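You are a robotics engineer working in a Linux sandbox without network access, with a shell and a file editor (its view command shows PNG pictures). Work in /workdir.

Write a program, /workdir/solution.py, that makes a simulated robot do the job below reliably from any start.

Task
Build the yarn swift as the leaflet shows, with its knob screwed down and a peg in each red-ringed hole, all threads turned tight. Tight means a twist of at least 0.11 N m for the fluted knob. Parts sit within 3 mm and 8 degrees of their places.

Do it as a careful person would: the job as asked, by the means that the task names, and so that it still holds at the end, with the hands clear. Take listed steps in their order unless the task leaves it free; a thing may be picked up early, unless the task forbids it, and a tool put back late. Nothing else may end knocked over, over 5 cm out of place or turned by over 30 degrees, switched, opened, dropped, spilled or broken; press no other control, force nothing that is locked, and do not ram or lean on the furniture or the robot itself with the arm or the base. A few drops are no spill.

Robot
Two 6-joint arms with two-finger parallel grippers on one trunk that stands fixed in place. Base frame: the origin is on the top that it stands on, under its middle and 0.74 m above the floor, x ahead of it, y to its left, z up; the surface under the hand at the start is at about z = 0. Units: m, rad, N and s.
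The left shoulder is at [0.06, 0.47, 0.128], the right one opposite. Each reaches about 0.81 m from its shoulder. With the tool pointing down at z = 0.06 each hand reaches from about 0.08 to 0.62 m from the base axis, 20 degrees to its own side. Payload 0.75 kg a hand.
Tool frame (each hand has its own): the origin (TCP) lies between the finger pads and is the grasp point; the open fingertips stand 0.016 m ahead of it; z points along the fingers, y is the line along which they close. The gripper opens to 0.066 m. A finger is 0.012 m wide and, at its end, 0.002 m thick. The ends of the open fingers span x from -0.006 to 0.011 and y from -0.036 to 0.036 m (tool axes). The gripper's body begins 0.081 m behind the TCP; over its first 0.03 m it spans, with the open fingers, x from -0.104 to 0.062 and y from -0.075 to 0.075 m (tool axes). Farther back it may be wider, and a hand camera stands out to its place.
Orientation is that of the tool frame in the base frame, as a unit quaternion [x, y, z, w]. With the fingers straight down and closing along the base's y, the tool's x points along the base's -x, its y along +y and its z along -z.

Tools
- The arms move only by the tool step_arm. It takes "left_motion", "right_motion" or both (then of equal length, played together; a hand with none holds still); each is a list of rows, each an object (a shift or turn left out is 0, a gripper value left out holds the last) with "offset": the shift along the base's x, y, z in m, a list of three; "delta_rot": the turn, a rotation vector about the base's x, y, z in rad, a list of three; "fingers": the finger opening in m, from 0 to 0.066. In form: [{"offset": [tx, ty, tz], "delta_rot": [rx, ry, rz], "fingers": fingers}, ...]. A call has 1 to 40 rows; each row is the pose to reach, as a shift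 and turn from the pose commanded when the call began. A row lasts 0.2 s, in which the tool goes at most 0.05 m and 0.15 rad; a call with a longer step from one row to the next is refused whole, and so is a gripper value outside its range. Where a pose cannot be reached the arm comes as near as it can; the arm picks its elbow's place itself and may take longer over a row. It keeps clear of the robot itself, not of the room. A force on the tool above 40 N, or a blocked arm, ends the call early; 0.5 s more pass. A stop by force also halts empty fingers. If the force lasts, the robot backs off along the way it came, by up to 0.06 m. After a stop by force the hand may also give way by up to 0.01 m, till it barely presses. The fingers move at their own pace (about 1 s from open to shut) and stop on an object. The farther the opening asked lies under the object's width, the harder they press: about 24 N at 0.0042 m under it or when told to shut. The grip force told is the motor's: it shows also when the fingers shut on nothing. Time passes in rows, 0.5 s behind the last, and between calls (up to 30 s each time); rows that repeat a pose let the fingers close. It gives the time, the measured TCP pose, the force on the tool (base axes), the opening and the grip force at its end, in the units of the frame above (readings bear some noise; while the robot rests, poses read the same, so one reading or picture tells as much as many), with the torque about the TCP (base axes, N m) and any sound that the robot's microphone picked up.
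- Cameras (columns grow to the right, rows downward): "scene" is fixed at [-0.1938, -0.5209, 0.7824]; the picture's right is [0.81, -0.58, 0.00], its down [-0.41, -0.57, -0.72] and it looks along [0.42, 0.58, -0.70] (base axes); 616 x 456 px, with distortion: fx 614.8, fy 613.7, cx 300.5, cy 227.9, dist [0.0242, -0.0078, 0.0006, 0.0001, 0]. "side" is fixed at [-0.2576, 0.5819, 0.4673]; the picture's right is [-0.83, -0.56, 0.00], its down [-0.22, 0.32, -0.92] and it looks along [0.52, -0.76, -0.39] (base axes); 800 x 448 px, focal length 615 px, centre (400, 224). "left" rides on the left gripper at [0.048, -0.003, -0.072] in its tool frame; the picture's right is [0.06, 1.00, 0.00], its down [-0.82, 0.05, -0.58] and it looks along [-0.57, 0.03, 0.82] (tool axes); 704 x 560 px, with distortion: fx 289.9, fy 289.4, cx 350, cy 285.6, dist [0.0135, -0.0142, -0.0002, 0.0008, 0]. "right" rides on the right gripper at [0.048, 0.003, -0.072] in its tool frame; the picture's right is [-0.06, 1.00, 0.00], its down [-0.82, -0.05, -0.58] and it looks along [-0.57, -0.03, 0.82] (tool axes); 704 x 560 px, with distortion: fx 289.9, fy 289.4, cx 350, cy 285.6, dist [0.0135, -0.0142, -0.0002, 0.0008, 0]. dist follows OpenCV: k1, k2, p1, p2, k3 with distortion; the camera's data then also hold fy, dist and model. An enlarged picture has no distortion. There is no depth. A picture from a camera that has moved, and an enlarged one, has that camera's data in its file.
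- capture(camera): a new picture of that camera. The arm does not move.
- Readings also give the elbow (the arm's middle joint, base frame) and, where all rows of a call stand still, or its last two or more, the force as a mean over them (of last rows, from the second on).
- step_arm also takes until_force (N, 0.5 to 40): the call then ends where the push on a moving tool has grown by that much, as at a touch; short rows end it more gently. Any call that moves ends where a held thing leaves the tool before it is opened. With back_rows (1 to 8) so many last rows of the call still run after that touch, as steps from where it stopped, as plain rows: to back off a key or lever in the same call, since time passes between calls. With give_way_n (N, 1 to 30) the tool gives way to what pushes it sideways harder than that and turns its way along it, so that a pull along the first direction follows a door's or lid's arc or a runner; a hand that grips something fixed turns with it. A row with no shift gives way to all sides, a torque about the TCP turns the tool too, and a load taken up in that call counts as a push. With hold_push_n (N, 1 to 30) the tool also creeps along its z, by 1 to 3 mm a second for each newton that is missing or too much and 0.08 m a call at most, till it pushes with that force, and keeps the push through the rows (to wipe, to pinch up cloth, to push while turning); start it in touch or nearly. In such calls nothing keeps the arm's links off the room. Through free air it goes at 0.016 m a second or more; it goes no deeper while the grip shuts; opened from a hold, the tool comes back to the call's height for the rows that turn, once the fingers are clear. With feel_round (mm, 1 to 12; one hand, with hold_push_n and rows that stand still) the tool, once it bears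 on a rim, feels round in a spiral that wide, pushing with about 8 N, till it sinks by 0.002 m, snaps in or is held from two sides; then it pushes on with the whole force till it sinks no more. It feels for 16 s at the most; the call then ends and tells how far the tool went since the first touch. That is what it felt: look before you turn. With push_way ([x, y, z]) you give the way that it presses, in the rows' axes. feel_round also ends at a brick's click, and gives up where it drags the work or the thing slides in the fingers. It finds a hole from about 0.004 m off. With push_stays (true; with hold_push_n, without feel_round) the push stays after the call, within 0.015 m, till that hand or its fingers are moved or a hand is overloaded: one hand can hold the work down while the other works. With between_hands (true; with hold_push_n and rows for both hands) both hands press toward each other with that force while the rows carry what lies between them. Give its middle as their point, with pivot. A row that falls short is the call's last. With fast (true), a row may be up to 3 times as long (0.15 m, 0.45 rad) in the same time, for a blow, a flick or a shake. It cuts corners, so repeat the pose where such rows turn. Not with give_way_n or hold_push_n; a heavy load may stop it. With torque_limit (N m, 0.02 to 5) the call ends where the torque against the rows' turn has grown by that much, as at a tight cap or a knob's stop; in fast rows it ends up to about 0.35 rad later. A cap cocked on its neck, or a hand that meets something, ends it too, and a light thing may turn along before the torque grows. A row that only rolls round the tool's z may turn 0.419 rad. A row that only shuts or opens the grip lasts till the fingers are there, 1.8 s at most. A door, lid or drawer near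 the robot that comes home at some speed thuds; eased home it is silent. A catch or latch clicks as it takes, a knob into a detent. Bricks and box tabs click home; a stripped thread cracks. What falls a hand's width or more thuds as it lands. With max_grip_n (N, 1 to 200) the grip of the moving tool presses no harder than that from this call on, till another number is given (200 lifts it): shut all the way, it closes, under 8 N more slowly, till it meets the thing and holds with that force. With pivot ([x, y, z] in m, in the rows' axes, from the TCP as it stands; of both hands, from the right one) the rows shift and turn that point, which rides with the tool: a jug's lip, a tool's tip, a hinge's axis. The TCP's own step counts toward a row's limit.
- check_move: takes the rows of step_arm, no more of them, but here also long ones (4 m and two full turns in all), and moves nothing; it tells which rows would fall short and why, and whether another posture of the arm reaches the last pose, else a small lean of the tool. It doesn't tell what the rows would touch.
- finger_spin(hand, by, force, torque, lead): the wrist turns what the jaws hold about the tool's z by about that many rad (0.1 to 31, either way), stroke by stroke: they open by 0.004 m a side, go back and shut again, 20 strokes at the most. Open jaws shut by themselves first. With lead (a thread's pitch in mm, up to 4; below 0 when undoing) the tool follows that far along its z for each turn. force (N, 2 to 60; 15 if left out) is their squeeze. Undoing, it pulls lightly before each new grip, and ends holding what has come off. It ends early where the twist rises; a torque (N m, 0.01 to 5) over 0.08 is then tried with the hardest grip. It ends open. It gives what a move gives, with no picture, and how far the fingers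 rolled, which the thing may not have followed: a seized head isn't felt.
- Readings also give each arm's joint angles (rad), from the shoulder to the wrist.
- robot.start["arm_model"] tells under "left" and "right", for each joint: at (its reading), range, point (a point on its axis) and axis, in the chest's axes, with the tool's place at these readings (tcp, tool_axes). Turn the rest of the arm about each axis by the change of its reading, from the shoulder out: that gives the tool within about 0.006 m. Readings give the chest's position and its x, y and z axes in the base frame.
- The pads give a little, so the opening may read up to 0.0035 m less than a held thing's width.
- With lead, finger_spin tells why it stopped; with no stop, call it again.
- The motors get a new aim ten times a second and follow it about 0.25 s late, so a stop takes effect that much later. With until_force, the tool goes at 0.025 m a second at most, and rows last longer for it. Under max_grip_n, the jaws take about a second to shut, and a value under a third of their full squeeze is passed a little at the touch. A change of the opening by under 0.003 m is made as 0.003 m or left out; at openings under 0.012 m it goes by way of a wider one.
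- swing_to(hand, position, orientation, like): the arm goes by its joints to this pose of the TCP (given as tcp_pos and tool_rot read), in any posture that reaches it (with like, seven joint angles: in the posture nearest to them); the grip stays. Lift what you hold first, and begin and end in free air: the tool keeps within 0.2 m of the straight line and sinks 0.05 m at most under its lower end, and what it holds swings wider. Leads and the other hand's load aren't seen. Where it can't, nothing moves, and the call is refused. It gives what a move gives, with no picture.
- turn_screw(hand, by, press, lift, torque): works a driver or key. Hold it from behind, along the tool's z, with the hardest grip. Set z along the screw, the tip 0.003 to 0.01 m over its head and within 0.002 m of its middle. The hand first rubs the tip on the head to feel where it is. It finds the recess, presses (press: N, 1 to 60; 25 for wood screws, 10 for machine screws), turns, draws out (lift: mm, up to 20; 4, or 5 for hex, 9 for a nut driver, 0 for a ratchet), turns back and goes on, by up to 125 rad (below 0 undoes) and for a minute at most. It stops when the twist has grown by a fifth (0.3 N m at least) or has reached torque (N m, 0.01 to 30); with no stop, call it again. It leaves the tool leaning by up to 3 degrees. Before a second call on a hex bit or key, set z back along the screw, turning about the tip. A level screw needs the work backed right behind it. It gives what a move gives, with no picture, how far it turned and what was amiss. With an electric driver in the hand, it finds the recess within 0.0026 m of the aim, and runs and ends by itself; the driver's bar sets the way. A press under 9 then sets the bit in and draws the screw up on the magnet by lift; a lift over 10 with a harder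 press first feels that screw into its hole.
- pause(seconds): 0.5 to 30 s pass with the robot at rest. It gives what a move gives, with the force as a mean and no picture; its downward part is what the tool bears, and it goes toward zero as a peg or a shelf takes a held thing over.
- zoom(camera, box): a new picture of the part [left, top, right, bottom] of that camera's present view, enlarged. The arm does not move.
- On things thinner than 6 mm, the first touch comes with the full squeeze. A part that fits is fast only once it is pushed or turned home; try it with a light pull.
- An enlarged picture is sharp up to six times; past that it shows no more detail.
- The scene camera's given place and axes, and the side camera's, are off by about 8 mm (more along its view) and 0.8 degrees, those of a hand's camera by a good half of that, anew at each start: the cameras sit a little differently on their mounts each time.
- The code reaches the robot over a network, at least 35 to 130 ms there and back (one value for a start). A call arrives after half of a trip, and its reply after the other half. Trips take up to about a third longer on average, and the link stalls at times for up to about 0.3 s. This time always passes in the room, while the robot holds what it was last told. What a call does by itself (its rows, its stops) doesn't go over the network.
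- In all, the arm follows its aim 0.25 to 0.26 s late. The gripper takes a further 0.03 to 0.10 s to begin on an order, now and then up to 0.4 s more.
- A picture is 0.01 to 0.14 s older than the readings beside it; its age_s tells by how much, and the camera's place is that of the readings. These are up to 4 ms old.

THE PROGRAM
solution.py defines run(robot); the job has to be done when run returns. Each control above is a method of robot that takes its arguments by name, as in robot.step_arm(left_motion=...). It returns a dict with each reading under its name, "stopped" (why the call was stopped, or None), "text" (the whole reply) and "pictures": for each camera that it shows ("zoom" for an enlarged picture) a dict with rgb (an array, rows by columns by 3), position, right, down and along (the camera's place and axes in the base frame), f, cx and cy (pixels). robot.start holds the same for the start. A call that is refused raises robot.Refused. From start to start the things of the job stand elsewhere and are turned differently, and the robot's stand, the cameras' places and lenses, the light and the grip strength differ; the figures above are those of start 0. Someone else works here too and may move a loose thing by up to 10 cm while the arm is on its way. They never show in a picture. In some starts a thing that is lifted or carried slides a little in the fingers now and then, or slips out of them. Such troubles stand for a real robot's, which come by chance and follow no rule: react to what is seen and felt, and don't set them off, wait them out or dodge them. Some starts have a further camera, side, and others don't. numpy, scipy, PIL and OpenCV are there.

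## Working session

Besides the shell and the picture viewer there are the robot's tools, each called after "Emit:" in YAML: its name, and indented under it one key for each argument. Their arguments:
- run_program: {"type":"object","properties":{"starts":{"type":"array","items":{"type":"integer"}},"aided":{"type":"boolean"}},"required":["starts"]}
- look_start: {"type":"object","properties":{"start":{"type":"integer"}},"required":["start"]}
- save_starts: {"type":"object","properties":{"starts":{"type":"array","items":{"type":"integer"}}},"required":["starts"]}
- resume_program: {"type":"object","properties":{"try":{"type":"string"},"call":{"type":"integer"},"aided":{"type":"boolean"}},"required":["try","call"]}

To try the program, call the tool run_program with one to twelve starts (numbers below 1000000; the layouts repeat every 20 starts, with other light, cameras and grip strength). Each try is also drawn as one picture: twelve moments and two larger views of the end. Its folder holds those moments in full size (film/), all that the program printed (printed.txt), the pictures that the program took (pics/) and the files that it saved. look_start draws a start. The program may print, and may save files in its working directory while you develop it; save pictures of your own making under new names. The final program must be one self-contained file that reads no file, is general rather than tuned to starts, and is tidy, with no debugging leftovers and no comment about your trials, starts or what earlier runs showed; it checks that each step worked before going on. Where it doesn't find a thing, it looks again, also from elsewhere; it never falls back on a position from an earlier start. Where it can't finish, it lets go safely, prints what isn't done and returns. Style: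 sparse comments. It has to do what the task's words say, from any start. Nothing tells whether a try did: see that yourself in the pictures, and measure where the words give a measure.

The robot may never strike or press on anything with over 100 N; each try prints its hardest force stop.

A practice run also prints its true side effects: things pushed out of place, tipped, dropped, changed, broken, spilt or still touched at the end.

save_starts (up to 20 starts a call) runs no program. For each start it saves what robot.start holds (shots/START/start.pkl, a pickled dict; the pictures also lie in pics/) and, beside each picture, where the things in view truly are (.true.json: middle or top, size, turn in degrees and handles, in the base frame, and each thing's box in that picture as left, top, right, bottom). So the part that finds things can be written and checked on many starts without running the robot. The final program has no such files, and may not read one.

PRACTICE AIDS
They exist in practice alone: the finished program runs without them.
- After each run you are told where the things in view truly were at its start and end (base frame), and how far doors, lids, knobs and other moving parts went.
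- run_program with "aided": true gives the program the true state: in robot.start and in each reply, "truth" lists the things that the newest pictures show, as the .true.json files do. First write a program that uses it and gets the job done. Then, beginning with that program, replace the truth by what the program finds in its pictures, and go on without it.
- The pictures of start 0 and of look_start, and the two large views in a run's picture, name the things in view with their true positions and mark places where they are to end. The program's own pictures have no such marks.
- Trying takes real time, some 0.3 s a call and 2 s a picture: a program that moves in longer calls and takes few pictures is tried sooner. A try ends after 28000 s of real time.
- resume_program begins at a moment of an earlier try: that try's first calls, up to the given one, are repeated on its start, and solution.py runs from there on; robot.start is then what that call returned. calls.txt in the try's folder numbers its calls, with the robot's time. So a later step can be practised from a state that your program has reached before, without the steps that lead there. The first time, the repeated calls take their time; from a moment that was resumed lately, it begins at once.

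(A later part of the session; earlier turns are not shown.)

```bash
cd /workdir && cat src/d_fit.py src/e_hand.py
```

```text
from c_parts import *


# ---------------------------------------------------------------- fitting shapes to pictures

def spread(shift, turn, axes=None, lever=(0, 0, 0)):
    """How far a pose may be off: mm and degrees along the given axes, turning about origin + lever."""
    R = np.eye(3) if axes is None else axes[:3, :3]
    S = np.zeros((6, 6))
    S[:3, :3] = R * (np.ones(3) * shift * MM)
    S[3:, 3:] = R * (np.ones(3) * turn * DEG)
    S[:3, 3:] = np.cross(lever, S[3:, 3:].T).T
    return S


class Item:
    """A shape in a fit. One that rides is fixed to the camera; one that is unseen only hides others."""

    def __init__(self, shape, T, loose=None, rides=False, unseen=False, parent=None):
        self.shape, self.T, self.rides, self.unseen, self.parent = shape, T, rides, unseen, parent
        self.loose = np.zeros((6, 6)) if loose is None else loose
        self.support, self.shown, self.off = 0.0, 0, np.zeros(6)

    @property
    def lineage(self):
        return [self] + (self.parent.lineage if self.parent else [])

    @property
    def found(self):
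        return self.support > 0.45 and self.shown > 25

    @property
    def missing(self):
        return self.support < 0.3 and self.shown > 40


class Fit:
    """Moves one camera and some items, each within its spread, onto the edges in that camera's pictures."""

    def __init__(self, pictures, items, camera_loose=None):
        self.pictures, self.items = pictures, items
        self.camera = pictures[0].pose
        self.camera_loose = np.zeros((6, 6)) if camera_loose is None else camera_loose
        self.state = np.zeros(6 + 6 * len(items))
        self.rng = np.random.default_rng(0)
        self.covariance = np.eye(len(self.state))

    def visible(self, picture, item, spacing):
        eye = apply(inv(item.T), self.camera[:3, 3])
        points, tangents, _ = item.shape.edges(eye, spacing * max(norm(eye), 0.08) / picture.f[0])
        points, tangents = apply(item.T, points), tangents @ item.T[:3, :3].T
        keep = picture.inside(picture.project(points))
        for other in self.items:
            if keep.any():
                back = inv(other.T)
                keep[keep] = ~other.shape.hides(apply(back, points[keep]), apply(back, self.camera[:3, 3]),
                                                -0.15 * MM if other is item else 0.3 * MM)
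        return points[keep], tangents[keep]

    def samples(self, picture, spacing, chosen=None):
        """Pixels, normals, groups (two an item: edges across and along it) and derivatives by the state."""
        picture.pose = self.camera
        parts = []
        for k, item in enumerate(self.items):
            if item.unseen or (chosen is not None and item not in chosen):
                continue
            P, tangents = self.visible(picture, item, spacing)
            local = apply(inv(self.camera), P)
            by_point = np.zeros((len(P), 2, 3))
            by_point[:, [0, 1], [0, 1]] = 1
            by_point[:, :, 2] = -local[:, :2] / local[:, 2:]
            by_point = (by_point * picture.f[:, None] / local[:, 2, None, None]) @ self.camera[:3, :3].T
            about = lambda T: np.concatenate([by_point, np.cross((P - T[:3, 3])[:, None], by_point)], axis=2)
            J = np.zeros((len(P), 2, len(self.state)))
            for mover in item.lineage:
                i = 6 + 6 * self.items.index(mover)
                J[:, :, i:i + 6] = about(mover.T) @ mover.loose
            if not item.rides:
                J[:, :, :6] = -about(self.camera) @ self.camera_loose
            t = np.einsum('nij,nj->ni', by_point, tangents)
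            normal = np.c_[-t[:, 1], t[:, 0]] / (np.linalg.norm(t, axis=1)[:, None] + 1e-9)
            parts.append((picture.pixels(local), normal, 2 * k + (np.abs(tangents @ item.T[:3, 0]) > 0.8), J))
        return [np.concatenate(column) for column in zip(*parts)]

    def advance(self, d):
        self.state += d
        camera = moved(self.camera, self.camera_loose @ d[:6])
        own = {item: moved(item.T, item.loose @ d[6 + 6 * k:12 + 6 * k]) @ inv(item.T)
               for k, item in enumerate(self.items)}
        for k, item in enumerate(self.items):
            for mover in item.lineage:
                item.T = own[mover] @ item.T
            if item.rides:
                item.T = camera @ inv(self.camera) @ item.T
            item.off = self.state[6 + 6 * k:12 + 6 * k]
        self.camera = camera
        for picture in self.pictures:
            picture.pose = camera

    def search(self, item=None, by=None, rounds=2):
        """Coarse search over one item's spread, or the camera's, judged by the edges of the items in by."""
        by = by or ([item] if item else [i for i in self.items if not i.rides])
        first = 6 + 6 * self.items.index(item) if item else 0
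        span = slice(first, first + 6)
        picture, limit = self.pictures[0], 60.0
        for _ in range(rounds):
            uv, normal, _, J = self.samples(picture, 5, by)
            if len(uv) < 10:
                return self
            pick = self.rng.permutation(len(uv))[:260]
            uv, normal, J = uv[pick], normal[pick], J[pick][:, :, span]
            way = direction_of(*normal.T)
            stiffness = np.einsum('nia,nib->ab', J, J) / len(uv)
            reach = min(limit, math.sqrt(np.linalg.eigvalsh(stiffness)[-1]) + 1e-3)
            best, scale = np.zeros((1, 6)), (1e3 if limit == 60.0 else reach)
            for blur in [b for b in (16, 8, 4, 2) if b <= max(reach / 2, 2)] + [1]:
                root = np.linalg.cholesky(np.linalg.inv(np.eye(6) / 1.4 + stiffness / scale ** 2))
                count = 5000 if len(best) == 1 else 2000
                tries = np.vstack([best, best[np.arange(count) % len(best)] + self.rng.normal(size=(count, 6)) @ root.T])
                maps = picture.edge_maps(blur)
                u, v = (np.clip((uv[:, i] + 0.5 + tries @ J[:, i].T) / 2, 0, maps.shape[2 - i] - 1).astype(np.int32)
                        for i in (0, 1))
                score = maps[way, v, u].mean(1) - 0.002 * ((tries + self.state[span]) ** 2).sum(1)
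                best, scale = tries[np.argsort(-score)[:40]], 0.7 * blur
            d = np.zeros(len(self.state))
            d[span] = best[0]
            self.advance(d)
            limit = 8.0
        return self

    def refine(self, steps=(2.5, 1.6, 1, 1)):
        for step in steps:
            rows = []
            for picture in self.pictures:
                uv, normal, group, J = self.samples(picture, 5)
                if len(uv):
                    rows.append((*picture.find_edges(uv, normal, step), group, np.einsum('ni,nia->na', normal, J)))
            if not rows:
                return self
            offset, strength, group, J = (np.concatenate(column) for column in zip(*rows))
            d = np.zeros(len(self.state))
            for _ in range(6):
                weight = strength ** 2 / (1 + ((offset - J @ d) / (0.9 * step)) ** 2) ** 2 / step ** 2
                information = J.T @ (J * weight[:, None]) + np.eye(len(d))
                d = np.linalg.solve(information, J.T @ (weight * offset) - self.state)
            self.advance(d)
        self.covariance = np.linalg.inv(information)
        good = (strength > 0.4) & (np.abs(offset - J @ d) < 1.2 * step)
        for k, item in enumerate(self.items):
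            parts = [good[group == 2 * k], good[group == 2 * k + 1], good[group // 2 == k]]
            item.shown = len(parts[2])
            item.support = min((part.mean() for part in parts if len(part) >= min(20, item.shown) > 0), default=0.0)
        return self

    def camera_covariance(self):
        return self.camera_loose @ self.covariance[:6, :6] @ self.camera_loose.T
from d_fit import *

# ---------------------------------------------------------------- one arm

DOWN = np.diag([-1.0, 1.0, -1.0])
OPEN = 66 * MM
TIP = np.array([3, 0, 16]) * MM


class Trouble(Exception):
    """A step went wrong and has to be taken up again."""


def between(A, B, s, yaw=None):
    """The pose a share s of the way from A to B, turning by yaw about the vertical."""
    turn = B[:3, :3] @ A[:3, :3].T
    if yaw is None:
        yaw = math.atan2(turn[1, 0] - turn[0, 1], turn[0, 0] + turn[1, 1])
    lean = rotvec(rot(-EZ * yaw) @ turn)
    return pose(A[:3, 3] + s * (B[:3, 3] - A[:3, 3]), rot(EZ * yaw * s) @ rot(lean * s) @ A[:3, :3])


def sweep(A, B, pace=25 * MM, yaw=None):
    """Poses from A to B, one for each row, easing in and out."""
    turn = 2 * norm(gap(between(A, B, 0.5, yaw), A)[3:])
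    rows = int(1.3 * max(norm(B[:3, 3] - A[:3, 3]) / pace, turn / 0.1)) + 2
    shares = np.arange(1, rows + 1) / rows
    return [between(A, B, s - 0.3 * math.sin(2 * math.pi * s) / (2 * math.pi), yaw) for s in shares]


class Hand:
    """Poses are true poses of the tool: the readings, corrected by what the hand's camera has shown."""
    FRICTION = np.array([5.3, 8.5, 9.1, 2.4, 2.5, 6.5]) * 1e-3
    SAG = np.array([0, 34, 35, 50, 30, 0]) * 1e-3
    DOUBT = np.r_[[0.03] * 6, 0.012, 0.012, 0.003, 0.004, 0.004, 0.015]

    def __init__(self, robot, name):
        self.robot, self.name, self.side = robot, name, 1 if name == 'left' else -1
        self.chain = Chain(robot.start['arm_model'][name], np.array(robot.start['chest position']))
        self.offsets, self.covariance = np.zeros(12), np.diag(self.DOUBT ** 2)
        self.sightings, self.rest, self.rest_at = [], np.zeros(6), np.zeros(6)
        self.held, self.grip, self.was_stopped = None, None, True
        self.read(robot.start)
        self.command, self.drag, self.trim = self.reading, np.zeros(6), np.zeros(6)
        self.aim = self.q
        picture = Picture(robot.start['pictures'][name])
        picture.pose = inv(self.reading) @ picture.given
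        fingers = Item(fingers_shape(self.width), np.eye(4))
        self.mount = Fit([picture], [fingers], spread(4, 0.35)).search().refine().camera

    def read(self, reply):
        own = lambda key: reply[f'{self.name}_{key}']
        self.reading = pose(own('tcp_pos'), Rotation.from_quat(own('tool_rot')).as_matrix())
        self.q = self.chain.polish(self.reading, np.array(own('joint angles'))[Chain.JOINTS])
        self.width, self.twist = own('gripper_width'), own('torque')[2]
        return reply

    @property
    def pose(self):
        return self.true(self.q)

    def modelled(self, q):
        """The pose by the joint offsets and the stand's offset, and its derivative by these."""
        T, J = self.chain.jacobian(q + self.offsets[:6])
        T = pose(self.offsets[6:9], rot(self.offsets[9:])) @ T
        by_stand = np.eye(6)
        by_stand[:3, 3:] = np.cross(np.eye(3), T[:3, 3]).T
        return T, np.c_[J, by_stand]

    def nearby(self, q):
        return self.rest * math.exp(-0.5 * norm((q - self.rest_at) / [0.3, 0.4, 0.5, 1, 1, 2]) ** 2)

    def true(self, q):
        return moved(self.modelled(q)[0], self.nearby(q))

    def solve(self, T):
        """The joint readings at which the tool truly has this pose, or None."""
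        stand = inv(pose(self.offsets[6:9], rot(self.offsets[9:])))
        q = self.chain.inverse(stand @ T)
        if q is None:
            return None
        q = self.chain.polish(stand @ moved(T, -self.nearby(q - self.offsets[:6])), q) - self.offsets[:6]
        low, high = self.chain.limits.T
        if q[2] < self.chain.straight + 0.2 or np.any(q < low + 0.05) or np.any(q > high - 0.05):
            return None
        return q

    def learn(self, T, covariance):
        """Takes in that the tool was seen at T."""
        self.sightings = self.sightings[-24:] + [(self.q, T, covariance)]
        for _ in range(2):
            information = np.diag(self.DOUBT ** -2.0)
            pull = -information @ self.offsets
            for q, seen, unsure in self.sightings:
                model, H = self.modelled(q)
                weight = np.linalg.inv(unsure + H[:, :6] @ H[:, :6].T * 0.004 ** 2 + np.diag([1e-6] * 3 + [1e-5] * 3))
                information += H.T @ weight @ H
                pull += H.T @ weight @ gap(seen, model)
            self.covariance = np.linalg.inv(information)
            self.offsets = self.offsets + self.covariance @ pull
        self.rest, self.rest_at = gap(T, self.modelled(self.q)[0]), self.q

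    def camera_spread(self):
        T, H = self.modelled(self.q)
        tool = H @ self.covariance @ H.T + np.diag([2 * MM] * 3 + [0.4 * DEG] * 3) ** 2
        lever = np.eye(6)
        lever[:3, 3:] = np.cross(np.eye(3), T[:3, :3] @ self.mount[:3, 3]).T
        return lever @ np.linalg.cholesky(tool)

    def picture(self):
        picture = Picture(self.robot.capture(camera=self.name)['pictures'][self.name])
        picture.pose = self.pose @ self.mount
        return picture

    def sag(self, q):
        T, points, axes = self.chain.frames(q)
        return self.SAG * np.cross(axes, np.array([points[4]] * 3 + [T[:3, 3]] * 3) - points)[:, 2]

    def lead(self, q):
        """The pose to command so that the soft joints come to q."""
        self.drag = np.clip(self.drag + (q - self.aim) / 0.002, -1, 1)
        self.aim = q
        return self.chain.forward(q + self.sag(q) + self.FRICTION * self.drag + self.trim)

    def play(self, commands, **options):
        fingers = {'fingers': options.pop('fingers')} if 'fingers' in options else {}
        for first in range(0, len(commands), 40):
            part = commands[first:first + 40]
            rows = [{'offset': d[:3].tolist(), 'delta_rot': d[3:].tolist(), **fingers}
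                    for d in (gap(T, self.command) for T in part)]
            reply = self.read(self.robot.step_arm(**{self.name + '_motion': rows}, **options))
            if reply['stopped']:
                self.aim, self.drag, self.trim = self.q, np.zeros(6), np.zeros(6)
                self.command, self.was_stopped = self.lead(self.q), True
                raise Trouble(reply['stopped'])
            self.command = part[-1]

    def follow(self, poses, **options):
        joints = [self.solve(T) for T in poses]
        if any(q is None for q in joints):
            raise Trouble('out of reach')
        self.play([self.lead(q) for q in joints + joints[-1:]], **options)

    @property
    def aimed(self):
        return self.true(self.aim)

    def go(self, T, pace=20 * MM, **options):
        self.follow(sweep(self.aimed, T, pace), **options)

    def swing(self, T):
        """Goes to a pose in the readings' terms; the command is then known exactly."""
        q = self.chain.inverse(T)
        self.read(self.robot.swing_to(hand=self.name, position=T[:3, 3].tolist(), like=np.insert(q, 2, 0).tolist(),
                                      orientation=Rotation.from_matrix(T[:3, :3]).as_quat().tolist()))
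        self.command, self.aim, self.drag, self.trim = T, self.q, np.zeros(6), np.zeros(6)
        self.was_stopped = False

    @property
    def rolled(self):
        return self.aim[5] * self.chain.sense

    @property
    def grips(self):
        return abs(self.width - self.held.width + 1.5 * MM) < 4 * MM

    def roll(self, angle, drop=0.0, step=0.13, **options):
        """Turns the wrist clockwise, as seen from behind, while the tool sinks by drop."""
        start, d = self.aim, np.linalg.solve(self.chain.jacobian(self.aim)[1], np.r_[0, 0, -drop, 0, 0, 0])
        d[5], rows = angle * self.chain.sense, int(abs(angle) / step) + 1
        self.play([self.lead(start + d * min(k / rows, 1)) for k in range(1, rows + 2)], **options)

    def set_fingers(self, opening, **options):
        self.play([self.command] * 2, fingers=opening, **options)
```

```bash
cd /workdir && cat src/f_bench.py src/g_plan.py
```

```text
from e_hand import *

# ---------------------------------------------------------------- what stands where

LEAFLET = Shape().hull([(x, y, z) for x, z in ((170, 0), (330, 270), (400, 270), (400, 0)) for y in (-290, 290)])
LEAFLET.box((350, -900, 0), (500, 900, 900), False)
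STAND = Shape().lathe([(48, 0), (48, 85)]).box((-400, -30, 0), (25, 30, 700), False)
STAND.box((-60, 375, 0), (155, 565, 25), False).box((-60, -565, 0), (155, -375, 25), False)
STAND.box((0, 410, 0), (120, 530, 170), False).box((0, -530, 0), (120, -410, 170), False)
TABLE = Shape().box((-900, -900, -100), (900, 900, 0), False)
SLAB, BLOCKS = Shape().box((-165, -260, 0), (165, 260, 9), False), Shape()
BLOCKS.solids = BOARD.solids[1:]


class Thing:
    """A part of the kit. Once it is built in, it sits on another one."""

    def __init__(self, name, shape, height, width):
        self.name, self.shape, self.height, self.width = name, shape, height, width
        self.T, self.lost, self.on, self.hand = None, True, None, None

    @property
    def is_bar(self):
        return self.shape in (BROWN, PALE)

    def rides_on(self, other):
        return self is other or self.on is not None and self.on.rides_on(other)

    def play(self, wide=False):
        """How far it may be from where it was last seen."""
        k = 4 if wide else 1
        if self.hand:
            tool = self.hand.pose
            return spread((2.5 * k, 0.6, 2 * k), (1.5, 3 * k, 1.5 * k), tool, apply(tool, TIP) - self.T[:3, 3])
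        if self.shape is BOARD:
            return None
        if self.on and self.is_bar:
            return spread((0.3, 0.3, 0.5), (0.7, 0.7, 2 * k if self.shape is BROWN else 0.5))
        if self.on:
            return spread((0.3, 0.3, 0.7 * k), (0.7, 0.7, 0))
        if self.shape is PEG:
            return spread((0.8 * k, 0.8 * k, 0.1), (1, 1, 0))
        if self.is_bar:
            return spread((2 * k, 2 * k, 0.7 * k), (2 * k, 0.3 * k, k), self.T)
        return spread((2 * k, 2 * k, 0.1), 0)


class Bench:
    def __init__(self, robot):
        self.robot = robot
        self.hands = [Hand(robot, 'left'), Hand(robot, 'right')]
        self.board = Thing('board', BOARD, FELT_Z, 0)
        self.base = Thing('base', BASE, SPINDLE_TOP, 140 * MM)
        self.washer = Thing('washer', WASHER, WASHER_HEIGHT, 30 * MM)
        self.brown = Thing('brown bar', BROWN, BAR_HEIGHT, 26 * MM)
        self.pale = Thing('pale bar', PALE, BAR_HEIGHT, 26 * MM)
        self.knob = Thing('knob', KNOB, KNOB_HEIGHT, 35 * MM)
        self.pegs = [Thing('peg', PEG, PEG_HEIGHT, 14 * MM) for _ in range(4)]
        self.things = [self.board, self.base, self.washer, self.brown, self.pale, self.knob] + self.pegs

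    def put(self, thing, T):
        """Notes a new pose for the thing and for all that sits on it."""
        for other in self.things:
            if other is not thing and other.rides_on(thing):
                other.T = T @ inv(thing.T) @ other.T
        thing.T = T

    @contextmanager
    def supposing(self, thing, T):
        was = [other.T for other in self.things]
        self.put(thing, T)
        try:
            yield
        finally:
            for other, old in zip(self.things, was):
                other.T = old

    def items(self):
        items = {thing: Item(thing.shape, thing.T, thing.play(), rides=thing.hand is not None)
                 for thing in self.things if not thing.lost}
        for thing, item in items.items():
            item.parent = items.get(thing.on)
        return items

    def look(self, hand, focus=None, loose=None, picture=None):
        """Fits the hand's picture: corrects the hand's pose, its hold and the things in view."""
        self.picture = picture = picture or hand.picture()
        picture.pose = hand.pose @ hand.mount
        if hand.held:
            hand.held.T = hand.pose @ hand.grip
        items = self.items()
        if loose is not None:
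            items[focus].loose = loose
        fingers = Item(fingers_shape(hand.width), hand.pose, rides=True, unseen=True)
        fit = Fit([picture], [*items.values(), fingers], hand.camera_spread())
        if hand.held:
            fit.search(items[hand.held])
        fit.search(by=[item for thing, item in items.items() if not thing.hand and (loose is None or thing is not focus)])
        if focus and not focus.hand:
            fit.search(items[focus])
        fit.refine()
        tool = fit.camera @ inv(hand.mount)
        if sum(item.support * item.shown for item in items.values() if item.found and not item.rides) > 50:
            lever = np.eye(6)
            lever[:3, 3:] = np.cross(np.eye(3), tool[:3, 3] - fit.camera[:3, 3]).T
            hand.learn(tool, lever @ fit.camera_covariance() @ lever.T)
            for thing, item in items.items():
                if item.found and not thing.hand:
                    self.put(thing, item.T)
        if hand.held:
            if items[hand.held].found:
                hand.grip = inv(tool) @ items[hand.held].T
            hand.held.T = hand.pose @ hand.grip
        self.fit = fit
        return items

    def obstacles(self, *but):
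        found = [(thing.shape, inv(thing.T)) for thing in self.things[1:]
                 if thing.T is not None and not thing.hand and thing not in but]
        return found + [(BLOCKS, inv(self.board.T)), (LEAFLET, inv(self.board.T)), (STAND, np.eye(4))]

    def ground(self):
        return [(SLAB, inv(self.board.T)), (TABLE, np.eye(4))]

    def spin(self, angle):
        """The turn about the spindle."""
        return self.base.T @ flat_pose((0, 0, 0), angle) @ inv(self.base.T)
from f_bench import *

# ---------------------------------------------------------------- planning grasps and ways


def lattice(low, high, step=12):
    axes = [np.linspace(a, b, int(math.ceil((b - a) / step)) + 1) for a, b in zip(low, high)]
    return np.stack(np.meshgrid(*axes), -1).reshape(-1, 3) * MM


BODY = np.vstack([lattice((-24, -78, -75), (24, 78, -75)), lattice((-24, -78, -102), (24, 78, -102), 26),
                  lattice((30, -11, -88), (66, 11, -66)), lattice((-118, -28, -110), (-30, 28, -110), 15),
                  lattice((-118, -28, -148), (-118, 28, -148), 28), lattice((-40, -40, -230), (40, 40, -130), 50)])
FINGER = np.vstack([lattice((x0, y0, z), (x1, y1, z)) for x0, x1, y0, y1, z in (
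    (-3, 9, 0, 2, 16), (-6, 11, 0, 7, 5), (-11, 13, 1, 13, -8), (-18, 17, 4, 20, -24), (-29, 28, 4, 26, -42),
    (-24, 24, 5, 28, -60))])
HULLS = {WASHER: lattice((-12, -12, 0), (12, 12, 0)), KNOB: lattice((-14, -14, 0), (14, 14, 0), 14),
         PEG: np.vstack([lattice((0, 0, 0), (0, 0, 0)), lattice((-7, -7, 14), (7, 7, 100), 15)]),
         BROWN: lattice((-175, -13, 0), (175, 13, 0), 13), PALE: lattice((-175, -13, 0), (175, 13, 0), 13)}


def hand_points(opening):
    finger = FINGER + EY * opening / 2
    return np.vstack([BODY, finger, finger * [1, -1, 1]])


def clearance(points, obstacles):
    return min(shape.distance(apply(back, points)).min() for shape, back in obstacles)


def grips(thing, upright=False):
    """Poses of the tool in the part's frame, each with a cost."""
    depth = {WASHER: 1.0, KNOB: 5.0, PEG: 68.0}.get(thing.shape, 3.0) * MM
    if upright:
        yield pose(EZ * (depth + TIP[2]), DOWN), 0.0
        return
    pad = min(thing.height - depth, 20 * MM) / 2
    shifts = {BROWN: (-27, 0, 27), PALE: (-38, -29, 29, 38)}.get(thing.shape, (0,))
    for tilt in (0, 10, 20, 30, 40, -10, -20, -30):
        R = rot(-EY * tilt * DEG) @ DOWN
        tip = depth + 5 * MM * abs(math.sin(tilt * DEG))
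        for shift in shifts:
            p = np.array([shift * MM + (depth + pad - tip) * math.tan(tilt * DEG) * 0.7, 0, tip])
            yield pose(p - R @ TIP, R), (tilt / 25) ** 2 * (1 if tilt > 0 else 1.5) + (shift / 40) ** 2


Plan = namedtuple('Plan', 'cost hand grip start')
NO_PLAN = Plan(math.inf, None, None, None)


class Planner:
    """A goal is a pair: a function that gives the part's pose from what is known by now, and a cost."""

    def __init__(self, bench):
        self.bench = bench

    @staticmethod
    def opening(thing):
        return thing.width + (24 if thing.shape is PEG else 18) * MM

    @staticmethod
    def strain(hand, T, rise):
        """How awkward it is to reach this pose, and as much higher; inf if the arm cannot."""
        stretch = hand.chain.stretch(shifted(T, EZ * rise))
        if stretch > 0.592 or T[2, 2] > -0.35:
            return math.inf
        low, high = hand.solve(T), hand.solve(shifted(T, EZ * rise))
        if low is None or high is None or abs(low[5]) > 2.8:
            return math.inf
        return (max(stretch - 0.55, 0) / 0.025) ** 2 + (low[5] / 2.5) ** 2

    def crowding(self, T, opening, obstacles, rise):
        points = apply(T, hand_points(opening))
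        if clearance(points, self.bench.ground()) < 0.3 * MM:
            return math.inf
        free = clearance(np.vstack([points, points + EZ * rise / 2]), obstacles)
        return math.inf if free < 3 * MM else (max(16 * MM - free, 0) / (6 * MM)) ** 2

    def best(self, hand, poses, opening, obstacles, rise):
        """The cheapest of these (tool pose, cost) pairs, as (cost, number)."""
        ranked = sorted((self.strain(hand, T, rise) + cost, k) for k, (T, cost) in enumerate(poses))
        best = (math.inf, None)
        for cost, k in ranked:
            if cost >= best[0]:
                break
            best = min(best, (cost + self.crowding(poses[k][0], opening, obstacles, rise), k), key=lambda b: b[0])
        return best

    @staticmethod
    def alike(thing):
        """Turns about the part's own z that leave it as it is."""
        count = 2 if thing.is_bar else 24
        return [flat_pose((0, 0, 0), 2 * math.pi * k / count) for k in range(count)]

    def landing(self, hand, thing, grip, goals, rise):
        """The cheapest goal for a part held this way, turned to suit the arm: (cost, goal function)."""
        ways = list(product(goals, self.alike(thing)))
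        poses = [(goal() @ turn @ grip, cost) for (goal, cost), turn in ways]
        cost, k = self.best(hand, poses, thing.width + 10 * MM, self.bench.obstacles(thing), rise)
        return cost, lambda: ways[k][0][0]() @ ways[k][1]

    def transfer(self, thing, goals, rise, upright=False):
        """The best way to take the part so that it can be brought to one of the goals."""
        obstacles, opening = self.bench.obstacles(thing), self.opening(thing)
        starts = [thing.T @ turn for turn in self.alike(thing)]
        best = NO_PLAN
        for (grip, cost), hand in product(sorted(grips(thing, upright), key=lambda pair: pair[1]), self.bench.hands):
            if cost >= best.cost:
                break
            take, k = self.best(hand, [(T @ grip, 0) for T in starts], opening, obstacles, 50 * MM)
            if cost + take < best.cost:
                plan = Plan(cost + take + self.landing(hand, thing, grip, goals, rise)[0], hand, grip, starts[k])
                best = plan if plan.cost < best.cost else best
        return best

    def headroom(self, thing, bars):
        """How clear of these bars the part stays when it is lifted straight up."""
        points = apply(thing.T, HULLS[thing.shape])
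        column = np.vstack([points + EZ * z for z in np.arange(0, 80, 8) * MM])
        return clearance(column, [(bar.shape, inv(bar.T)) for bar in bars])

    def free_spots(self, thing):
        """Goals where the part can be put down: empty holders for a peg, else bare felt."""
        board, obstacles = self.bench.board.T, self.bench.obstacles(thing)
        if thing.shape is PEG:
            spots = [board @ pose(p) for p in HOLDERS]
            return [(lambda T=T: T, 0) for T in spots if clearance(apply(T, [EZ * 0.06]), obstacles) > 0]
        spots = []
        for x, y, yaw in product(np.arange(-135, 140, 27), np.arange(-216, 220, 27), (0, 90)[:1 + thing.is_bar]):
            T = board @ flat_pose((x * MM, y * MM, FELT_Z), yaw * DEG)
            points = apply(T, HULLS[thing.shape])
            free = clearance(np.vstack([points + EZ * z * MM for z in (8, 50, 70)]), obstacles)
            if free > 14 * MM and np.all(np.abs(apply(inv(board), points)[:, :2]) < (0.19, 0.28)):
                spots.append((lambda T=T: T, (max(45 * MM - free, 0) / 0.015) ** 2))
        return spots

    def relay(self, thing, goals, rise, upright):
        """A free spot that the part can be moved to, and from there to a goal: (cost, plan, spot)."""
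        middle = (thing.T[:3, 3] + 2 * goals[0][0]()[:3, 3]) / 3
        spots = sorted(self.free_spots(thing), key=lambda spot: spot[1] + (norm(spot[0]()[:3, 3] - middle) / 0.08) ** 2)
        best = (math.inf, NO_PLAN, None)
        for k, spot in enumerate(spots[:40]):
            if k > 7 and best[0] < math.inf:
                break
            with self.bench.supposing(thing, spot[0]()):
                onward = self.transfer(thing, goals, rise, upright).cost
            if onward < best[0]:
                plan = self.transfer(thing, [spot], 30 * MM)
                best = min(best, (onward + plan.cost, plan, spot), key=lambda b: b[0])
        return best

    def turning(self, bars, angle):
        """How best to lead the mounted bars round between loose fingers: (cost, hand, tool poses)."""
        bench, best = self.bench, (math.inf, None, None)
        shares = np.linspace(0, 1, int(abs(angle) / (3 * DEG)) + 2)
        for tilt, bar, radius, flip, hand in product((0, 20, -20, 35), bars, (-90, 90, -155, 155), (0, math.pi), bench.hands):
            R = rot(-EY * tilt * DEG) @ DOWN
            T = bar.T @ flat_pose((radius * MM, 0, 0), flip) @ pose(EZ * 4 * MM - R @ TIP, R)
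            poses = [bench.spin(angle * s) @ T for s in shares]
            cost = (tilt / 25) ** 2 + max(self.strain(hand, P, 50 * MM) for P in poses[::4] + poses[-1:])
            if cost < best[0] and abs(hand.solve(poses[0])[5] - hand.solve(poses[-1])[5]) < abs(angle) + 1.5:
                for s in (0, 0.5, 1):
                    with bench.supposing(bench.brown, bench.spin(angle * s) @ bench.brown.T):
                        cost += self.crowding(bench.spin(angle * s) @ T, 44 * MM, bench.obstacles(bar), 40 * MM)
                best = min(best, (cost, hand, poses), key=lambda b: b[0])
        return best

    def route(self, hand, goal, opening=0.0):
        """Tool poses that lead clear of everything to the goal: up, across and down."""
        start, grip = hand.aimed, hand.grip if hand.held else np.eye(4)
        q0, q1 = hand.aim, hand.solve(goal)
        if q1 is None:
            raise Trouble('out of reach')
        points = hand_points(max(hand.width, opening))
        if hand.held:
            points = np.vstack([points, apply(grip, HULLS[hand.held.shape])])
        obstacles = self.bench.obstacles() + self.bench.ground()
        free = lambda T: clearance(apply(T, points), obstacles)
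        turn = goal[:3, :3] @ start[:3, :3].T
        by_joints = (q1[0] - q0[0]) * hand.chain.axes[0, 2] + (q1[5] - q0[5]) * (hand.chain.frames(q0)[2][5, 2])
        yaw = by_joints + wrap(math.atan2(turn[1, 0] - turn[0, 1], turn[0, 0] + turn[1, 1]) - by_joints)
        aside = np.cross(EZ, unit(goal[:3, 3] - start[:3, 3]))
        ways = product(np.arange(min(start[2, 3], goal[2, 3]), 0.27, 0.015), (0, -0.05, 0.05, -0.11, 0.11))
        best = (4 * MM, None)
        for height, bend in sorted(ways, key=lambda way: way[0] + 0.7 * abs(way[1])):
            A, B = (self.raised(hand, T, height) for T in (start, goal))
            if min(free(A), free(B)) <= best[0]:
                continue
            across = [A] + [T @ inv(grip) for T in sweep(A @ grip, B @ grip, 18 * MM if bend else 25 * MM, yaw)]
            across = [shifted(T, aside * bend * math.sin(math.pi * k / (len(across) - 1)) ** 2) for k, T in enumerate(across)]
            margin = min(map(free, across))
            if margin <= best[0] or any(norm(gap(a, b)[:3]) > 45 * MM for a, b in zip(across, across[1:])):
                continue
            joints = [hand.solve(T) for T in across]
            if any(q is None for q in joints) or np.abs(np.diff(joints, axis=0)).max() > 0.5:
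                continue
            if all(min(map(free, sweep(end, top, 8 * MM))) > min(free(end) - MM, 4 * MM) for end, top in ((start, A), (goal, B))):
                up, down = (sweep(a, b, 20 * MM) if norm(gap(a, b)) > MM else [] for a, b in ((start, A), (B, goal)))
                best = (margin, up + across + [B] + down)
                if margin > 14 * MM:
                    break
        if best[1] is None:
            raise Trouble('no free way')
        return best[1]

    @staticmethod
    def raised(hand, T, height):
        """T lifted to this height, and drawn toward the shoulder as far as the arm's reach demands."""
        if T[2, 3] >= height:
            return T
        T = shifted(T, EZ * (height - T[2, 3]))
        reach = apply(T, hand.chain.wrist) - hand.chain.shoulder
        excess = norm(reach[:2]) - math.sqrt(0.59 ** 2 - reach[2] ** 2)
        return shifted(T, -unit(reach * [1, 1, 0]) * max(excess, 0))
```

```bash
cd /workdir && cat src/h_work.py src/i_find.py src/j_job.py
```

```text
from g_plan import *

# ---------------------------------------------------------------- handling one part


class Worker:
    def __init__(self, robot):
        self.robot, self.bench = robot, Bench(robot)
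        self.planner = Planner(self.bench)

    def note(self, *words):
        pass

    @staticmethod
    def parked(hand):
        return pose([0.28, 0.52 * hand.side, 0.23], DOWN)

    def travel(self, hand, T, **options):
        for other in self.bench.hands:
            if other is not hand:
                self.park(other)
        self.move(hand, T, **options)

    def move(self, hand, T, **options):
        if hand.was_stopped:
            hand.swing(hand.lead(hand.aim))
        hand.trim = np.zeros(6)
        hand.follow(self.planner.route(hand, T, options.get('fingers', 0.0)), **options)

    def park(self, hand):
        if norm(hand.reading[:3, 3] - self.parked(hand)[:3, 3]) > 0.03:
            self.move(hand, hand.true(hand.chain.inverse(self.parked(hand))))
            hand.swing(self.parked(hand))

    def withdraw(self, hand, distance=45 * MM):
        """Backs out along the fingers, or straight up with a part."""
        T = hand.aimed
        for d in np.arange(distance, 0, -5 * MM):
            back = shifted(T, (EZ if hand.held else -T[:3, 2]) * d)
            if hand.solve(back) is not None:
                return hand.go(back, 10 * MM)

    def confirm(self, hand, thing):
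        """Looks, and makes sure that the thing, and what the hand holds, are about where they were."""
        bench, before = self.bench, thing.T
        items = bench.look(hand, thing)
        for doubtful in {thing, hand.held or thing}:
            if not items[doubtful].found:
                items = bench.look(hand, doubtful, doubtful.play(wide=True), bench.picture)
            if not items[doubtful].found:
                doubtful.lost = not doubtful.hand
                raise Trouble(f'the {doubtful.name} is not where it was')
        return norm(thing.T[:3, 3] - before[:3, 3])

    def settle(self, hand, T, point, tolerance, tries=8):
        """Hops until the point, given in the tool's frame, rests over its place for T."""
        goal, up = hand.solve(T), hand.solve(shifted(T, EZ * 8 * MM))
        if goal is None or up is None:
            raise Trouble('out of reach')
        up = goal + np.where(up >= goal, 1, -1) * np.maximum(np.abs(up - goal), 0.012)
        for k in range(tries):
            error = apply(hand.pose, point) - apply(T, point)
            if norm(error[:2]) < tolerance * (1 + 0.1 * k) and abs(error[2]) < 2 * MM:
                return
            if k:
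                hand.trim += 0.5 * (goal - hand.q)
            rise = [hand.aim + (up - hand.aim) * s for s in (0.6, 1)]
            hand.play([hand.lead(q) for q in rise + [up + (goal - up) * s for s in (0.35, 0.65, 0.9, 1, 1)]])

    def straddle(self, hand, thing, grip, opening):
        """Brings the open fingers down round the thing, to the tool pose grip in its frame."""
        target = lambda: thing.T @ grip
        top = apply(thing.T, np.vstack([HULLS[thing.shape], EZ * thing.height]))[:, 2].max() if not thing.is_bar else \
            apply(thing.T, [grip[0, 3], 0, thing.height])[2]
        over = top + 10 * MM - apply(target(), TIP)[2]
        self.travel(hand, self.planner.raised(hand, target(), target()[2, 3] + over + 25 * MM), fingers=opening)
        if self.confirm(hand, thing) > 12 * MM:
            raise Trouble(f'the {thing.name} has been moved')
        hand.go(shifted(target(), EZ * over))
        self.confirm(hand, thing)
        self.settle(hand, shifted(target(), EZ * over), TIP, MM)
        hand.go(target(), 6 * MM)
        for _ in range(3):
            high = hand.pose[2, 3] - target()[2, 3]
            if high > 0.8 * MM:
                hand.go(shifted(hand.aimed, -EZ * min(high, 3 * MM)), 2 * MM)

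    def take(self, thing, plan):
        hand, turn = plan.hand, inv(thing.T) @ plan.start
        self.note('take', thing, plan)
        self.straddle(hand, thing, turn @ plan.grip, self.planner.opening(thing))
        hand.set_fingers(0.0)
        thing.T = thing.T @ turn
        hand.held, hand.grip, thing.hand, thing.on = thing, inv(hand.pose) @ thing.T, hand, None
        if not hand.grips:
            raise Trouble(f'the fingers have missed the {thing.name}')
        self.withdraw(hand, 25 * MM)
        self.confirm(hand, thing)

    def carry(self, hand, goals, height):
        """Carries the held part to this height over the handiest goal, which it returns."""
        cost, goal = self.planner.landing(hand, hand.held, inv(hand.grip), goals, height + 5 * MM)
        if cost == math.inf:
            raise Trouble(f'the {hand.held.name} cannot be put in place as it is held')
        self.travel(hand, shifted(goal(), EZ * height) @ inv(hand.grip))
        return goal

    def miss(self, hand, goal):
        return hand.held.T[:3, 3] - goal[:3, 3]

    def hover(self, hand, goal, mate):
        """Brings the held part to rest at goal(), judged by the camera."""
        for _ in range(3):
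            T = goal() @ inv(hand.grip)
            if norm(gap(T, hand.aimed)) > 12 * MM:
                hand.go(T, 8 * MM)
            self.settle(hand, T, hand.grip[:3, 3], 0.55 * MM)
            self.confirm(hand, mate)
            miss = self.miss(hand, goal())
            if norm(miss[:2]) < 0.8 * MM and abs(miss[2]) < 2.5 * MM:
                return

    def sink(self, hand, goal, height):
        """Lowers the held part to this height over its place; tells how high it is then."""
        hand.go(shifted(hand.aimed, -EZ * (self.miss(hand, goal())[2] - height)), 3.5 * MM)
        self.bench.look(hand)
        self.note('sink', self.miss(hand, goal()))
        return self.miss(hand, goal())[2]

    def enter(self, hand, goal, mouth, mate):
        """Sets the part on its mate, which it meets at the height mouth over its place, till it goes in."""
        spots = lattice((-3, -3, 0), (3, 3, 0), 0.3)
        near = lambda offsets: np.exp(-(np.linalg.norm(offsets[..., :2], axis=-1) / MM) ** 4)
        belief = (1 + (spots ** 2).sum(1) / (1.6 * MM) ** 2) ** -3
        for _ in range(20):
            aside = spots[np.argmax(near(spots[:, None] - spots) @ belief)]
            self.hover(hand, lambda: shifted(goal(), aside + EZ * (mouth + 3 * MM)), mate)
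            height = self.sink(hand, goal, mouth - 3 * MM)
            if mouth - 2.2 * MM < height < mouth - 0.6 * MM:
                height = self.sink(hand, goal, height - 2.5 * MM)
            if height < mouth - 2.2 * MM:
                return
            belief *= 1 - 0.8 * near(spots - self.miss(hand, goal()))
            hand.go(shifted(hand.aimed, EZ * 7 * MM))
        raise Trouble(f'the {hand.held.name} does not go in')

    def lower(self, hand, goal, height):
        """Lowers the part in short steps, down to this height or till it stalls; tells how high it is then."""
        now = self.miss(hand, goal())[2]
        while now > height + 1.5 * MM:
            step = min(now - height, 12 * MM if now - height > 15 * MM else 5 * MM)
            before, now = now, self.sink(hand, goal, now - step)
            if before - now < 0.4 * step:
                break
        return now

    def let_go(self, hand, slack):
        thing = hand.held
        thing.T = hand.pose @ hand.grip
        hand.set_fingers(min(thing.width + slack, OPEN))
        hand.held = thing.hand = None

    def put_down(self, hand, spots=None):
        thing = hand.held
        goal = self.carry(hand, spots or self.planner.free_spots(thing), 28 * MM)
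        self.bench.look(hand)
        if thing.shape is PEG:
            self.enter(hand, goal, STUB, thing)
        self.lower(hand, goal, -MM)
        self.let_go(hand, 14 * MM)
        thing.T = flat_pose([*thing.T[:2, 3], goal()[2, 3]], yaw_of(thing.T))
        self.withdraw(hand)
from h_work import *

# ---------------------------------------------------------------- finding the parts


class Finder(Worker):
    def viewpoints(self, hand):
        board = self.bench.board.T[:3, 3]
        for offset, turn in (((-0.04, 0.20), -0.9), ((-0.06, 0.09), -0.5)):
            p = np.array([board[0] + offset[0], hand.side * offset[1] + board[1] * 0.5, 0.21])
            yield pose(p, rot(EZ * turn * hand.side) @ rot(-EY * 0.25) @ DOWN)
from i_find import *

# ---------------------------------------------------------------- the job

BAR_SEAT = HUB_TOP + WASHER_HEIGHT
KNOB_SEAT = BAR_SEAT + BAR_HEIGHT
PITCH, STROKE = 1.25 * MM, 2.6


class Builder(Finder):
    def __init__(self, robot):
        super().__init__(robot)
        self.tight, self.idle_twists = False, []

    @property
    def mounted(self):
        return [bar for bar in (self.bench.brown, self.bench.pale) if bar.on]

    def on_spindle(self, height, yaw=0.0):
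        return flat_pose(self.bench.base.T[:3, 3] + EZ * height, yaw)

    def turn_cross(self, angle):
        bench = self.bench
        _, hand, poses = self.planner.turning(self.mounted, angle)
        if hand is None:
            raise Trouble('the cross cannot be turned')
        self.note('turn', angle)
        bar = min(self.mounted, key=lambda bar: abs(apply(inv(bar.T) @ poses[0], TIP)[1]))
        self.straddle(hand, bar, inv(bar.T) @ poses[0], 44 * MM)
        hand.set_fingers(bar.width + 4 * MM)
        start = hand.aimed
        hand.follow([bench.spin(angle * s) @ start for s in np.r_[np.linspace(0, 1, len(poses)), [1] * 4]])
        bench.put(bench.brown, bench.spin(angle) @ bench.brown.T)
        hand.set_fingers(44 * MM)
        self.withdraw(hand)
        self.confirm(hand, bench.brown)

    def turn_till(self, rate, enough):
        """Turns the cross as little as it takes for rate() to fall under enough, or else to its lowest."""
        bench, rated = self.bench, []
        for angle in [0] + [side * k * 15 * DEG for k in range(1, 7) for side in (1, -1)] * len(self.mounted[:1]):
            with bench.supposing(bench.brown, bench.spin(angle) @ bench.brown.T):
                rated.append((rate() + 0.2 * enough * bool(angle), angle))
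            if rated[-1][0] < enough:
                break
        if min(rated)[1] and min(rated)[0] < math.inf:
            self.turn_cross(min(rated)[1])

    def fetch(self, thing, goals, mouth, upright=False):
        """Brings the part to a little over its mate, if need be by way of a handier spot."""
        planner, height = self.planner, mouth + 12 * MM
        if not thing.hand:
            if self.mounted and thing.T[2, 3] < 40 * MM:
                self.turn_till(lambda: 30 * MM / max(planner.headroom(thing, self.mounted), MM), 2.0)
            transfer = lambda: planner.transfer(thing, goals, height + 5 * MM, upright)
            if transfer().cost > 12:
                self.turn_till(lambda: transfer().cost, 12)
            if transfer().cost > 18:
                cost, plan, spot = planner.relay(thing, goals, height + 5 * MM, upright)
                if cost < transfer().cost:
                    self.take(thing, plan)
                    self.put_down(plan.hand, [spot])
            if transfer().cost == math.inf:
                raise Trouble(f'the {thing.name} is out of reach')
            self.take(thing, transfer())
        return thing.hand, self.carry(thing.hand, goals, height)

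    def height_of(self, hand, thing, goal):
        """Looks how high over its place a part has come to rest."""
        thing.T = shifted(goal(), EZ * np.clip(thing.T[2, 3] - goal()[2, 3], 0, 0.03) / 2)
        if not self.bench.look(hand, thing, spread((0.3, 0.3, 7), (2, 2, 2 * thing.is_bar)))[thing].found:
            thing.on, thing.lost = None, True
            raise Trouble(f'the {thing.name} is not where it was left')
        self.note('rests', thing.T[:3, 3] - goal()[:3, 3])
        return thing.T[2, 3] - goal()[2, 3]

    def leave(self, hand, goal, mate):
        """Lets the part slide home between loose fingers, shaking it if it hangs, and checks that it has."""
        thing = hand.held
        self.let_go(hand, 4 * MM)
        thing.on = mate
        for reach in (4, 4, 6, 6):
            if self.height_of(hand, thing, goal) < 2.5 * MM:
                break
            T = hand.aimed
            hand.follow([shifted(T, T[:3, 1] * reach * MM * s) for s in (0.5, 1, 1, 0, -1, -1, -0.5, 0, 0)])
        hand.set_fingers(thing.width + (22 if thing.shape is PEG else 12) * MM)
        self.withdraw(hand)
        if self.height_of(hand, thing, goal) > 2.5 * MM:
            thing.on = None
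            raise Trouble(f'the {thing.name} has not gone home')

    def fit_washer(self):
        base, mouth = self.bench.base, SPINDLE_TOP - HUB_TOP
        hand, goal = self.fetch(self.bench.washer, [(lambda: self.on_spindle(HUB_TOP), 0)], mouth)
        self.confirm(hand, base)
        self.enter(hand, goal, mouth, base)
        self.lower(hand, goal, MM)
        self.leave(hand, goal, base)

    def fit_brown(self):
        bench, mouth = self.bench, SPINDLE_TOP - BAR_SEAT
        goals = []
        for yaw in np.arange(12) * 15 * DEG:
            with bench.supposing(bench.brown, self.on_spindle(BAR_SEAT, yaw)):
                crossed = [(lambda: self.on_spindle(BAR_SEAT, yaw + math.pi / 2), 0)]
                covered = [self.planner.headroom(part, [bench.brown]) < 16 * MM for part in (bench.pale, bench.knob)]
                cost = 12 if covered[0] else min(self.planner.transfer(bench.pale, crossed, 40 * MM).cost, 12)
            goals.append((lambda yaw=yaw: self.on_spindle(BAR_SEAT, yaw), cost + 4 * covered[1]))
        hand, goal = self.fetch(bench.brown, goals, mouth)
        self.confirm(hand, bench.base)
        self.enter(hand, goal, mouth, bench.base)
        self.lower(hand, goal, mouth - 12 * MM)
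        self.leave(hand, goal, bench.base)

    def fit_pale(self):
        bench, mouth = self.bench, SPINDLE_TOP - BAR_SEAT - BAR_HEIGHT / 2
        crossed = lambda: self.on_spindle(BAR_SEAT, yaw_of(bench.brown.T) + math.pi / 2)
        hand, goal = self.fetch(bench.pale, [(crossed, 0)], mouth)
        self.confirm(hand, bench.base)
        self.confirm(hand, bench.brown)
        self.enter(hand, goal, mouth, bench.base)
        self.lower(hand, goal, mouth - 12 * MM)
        self.leave(hand, goal, bench.brown)

    def fit_knob(self):
        bench, mouth = self.bench, SPINDLE_TOP - KNOB_SEAT
        hand, goal = self.fetch(bench.knob, [(lambda: self.on_spindle(KNOB_SEAT), 0)], mouth, upright=True)
        self.confirm(hand, bench.base)
        if norm(hand.grip[:2, 3]) > 2.5 * MM or tilt_of(hand.grip @ pose(R=DOWN)) > 5 * DEG:
            self.put_down(hand)
            raise Trouble('the knob sits askew in the fingers')
        self.enter(hand, goal, mouth, bench.base)
        self.stroke(hand, False)
        self.confirm(hand, bench.base)
        if self.miss(hand, goal())[2] > mouth - 2 * MM:
            raise Trouble('the knob has not caught the thread')
        self.let_go(hand, 11 * MM)
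        bench.knob.on = bench.base
        self.screw_down(hand)

    def stroke(self, hand, near):
        """Turns the gripped knob as far as the wrist goes; tells whether it has met resistance."""
        angle = STROKE - hand.rolled
        try:
            hand.roll(angle, PITCH * angle / (2 * math.pi), 0.07 if near else 0.13, torque_limit=0.1 if near else 0.25)
        except Trouble as stop:
            if 'torque' not in str(stop):
                raise
            return True
        if not near:
            self.idle_twists.append(hand.twist)
        return hand.twist > np.median(self.idle_twists or [0.08]) + 0.05

    def snug(self, hand):
        """Turns on by small steps until the twist, less the wrist's friction, is well over what is asked."""
        idle, firm, twist = np.median(self.idle_twists or [0.08]), 0, 0.1
        while hand.rolled < 2.9:
            hand.roll(0.025 if twist > 0.05 else 0.07)
            twist = hand.twist - idle
            firm += twist > 0.12
            self.note('twist', twist)
            if twist > 0.21 and firm > 1 or twist > 0.3 or firm > 16:
                return True
        return False

    def screw_down(self, hand=None):
        knob, seat = self.bench.knob, lambda: self.on_spindle(KNOB_SEAT)
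        if hand is None:
            plan = self.planner.transfer(knob, [(lambda: knob.T, 0)], 10 * MM, upright=True)
            if plan.hand is None:
                raise Trouble('the knob is out of reach')
            hand = plan.hand
            self.straddle(hand, knob, inv(knob.T) @ plan.start @ plan.grip, knob.width + 14 * MM)
        for _ in range(16):
            hand.roll(-STROKE - hand.rolled)
            knob.T = shifted(seat(), EZ * (knob.T[2, 3] - seat()[2, 3] - 0.5 * MM))
            if not self.bench.look(hand, knob, spread((0.3, 0.3, 2), (1, 1, 0)))[knob].found:
                self.confirm(hand, knob)
            height = knob.T[2, 3] - seat()[2, 3]
            self.note('knob', height)
            upright = rot_between(hand.pose[:3, 2], -EZ) @ hand.pose[:3, :3]
            self.settle(hand, pose(seat()[:3, 3] + EZ * (height + 21 * MM), upright), np.zeros(3), 0.6 * MM)
            hand.set_fingers(0.0)
            near = height < 4.4 * MM
            self.tight = self.stroke(hand, near) and near and self.snug(hand)
            hand.set_fingers(knob.width + 11 * MM)
            if self.tight:
                return self.withdraw(hand)
        raise Trouble('the knob does not tighten')

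    def hole(self, bar, end):
        return flat_pose(apply(bar.T, [end * RING_AT, 0, BAR_HEIGHT - STUB]))

    def fit_peg(self):
        bench = self.bench
        pegs = [peg for peg in bench.pegs if peg.hand] or [peg for peg in bench.pegs if not peg.on]
        holes = [(bar, end) for bar in self.mounted for end in (-1, 1)
                 if not any(peg.on and norm(gap(peg.T, self.hole(bar, end))[:2]) < 0.02 for peg in bench.pegs)]
        goals = [(lambda hole=hole: self.hole(*hole), 0) for hole in holes]
        peg = pegs[0]
        if not peg.hand:
            costs = np.array([[min(self.planner.transfer(peg, [goal], 30 * MM).cost, 20) for goal in goals] for peg in pegs])
            order = min(permutations(range(len(pegs))), key=lambda order: costs[range(len(pegs)), order].sum())
            hardest = np.argmax([cost if cost < 20 else -1 for cost in costs[range(len(pegs)), order]])
            peg, goals = pegs[hardest], [goals[order[hardest]]]
        hand, goal = self.fetch(peg, goals, STUB)
        bar = min(holes, key=lambda hole: norm(self.hole(*hole)[:3, 3] - goal()[:3, 3]))[0]
        self.confirm(hand, bar)
        self.enter(hand, goal, STUB, bar)
        if self.lower(hand, goal, 0.0) > 6 * MM:
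            raise Trouble('the peg does not go in')
        self.leave(hand, goal, bar)

    def remaining(self):
        """The steps still to do, in the leaflet's order, each with its words."""
        bench = self.bench
        steps = [(bench.washer.on, self.fit_washer, 'washer on the spindle'),
                 (bench.brown.on, self.fit_brown, 'brown bar on the washer'),
                 (bench.pale.on, self.fit_pale, 'pale bar across the brown one'),
                 (bench.knob.on, self.fit_knob, 'knob on the thread'),
                 (self.tight, self.screw_down, 'knob turned tight')]
        steps += [(peg.on, self.fit_peg, 'a peg in a red-ringed hole') for peg in bench.pegs]
        return [(step, words) for done, step, words in steps if not done]

    def recover(self):
        """After a trouble: notes what has left the fingers, and gets the hands clear."""
        for hand in self.bench.hands:
            if hand.held and not hand.grips:
                hand.held.T, hand.held.lost = hand.pose @ hand.grip, True
                hand.held.hand = hand.held = None
            if hand.pose[2, 3] < 0.18:
                if not hand.held:
                    hand.set_fingers(min(max(hand.width + 8 * MM, 30 * MM), OPEN))
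                self.withdraw(hand)

    def build(self):
        troubles = 0
        while troubles < 14:
            try:
                if troubles:
                    self.recover()
                self.locate()
                while self.remaining():
                    self.remaining()[0][0]()
                for hand in self.bench.hands:
                    self.park(hand)
                return
            except (Trouble, self.robot.Refused) as trouble:
                print('trouble:', trouble)
                troubles += 1
```

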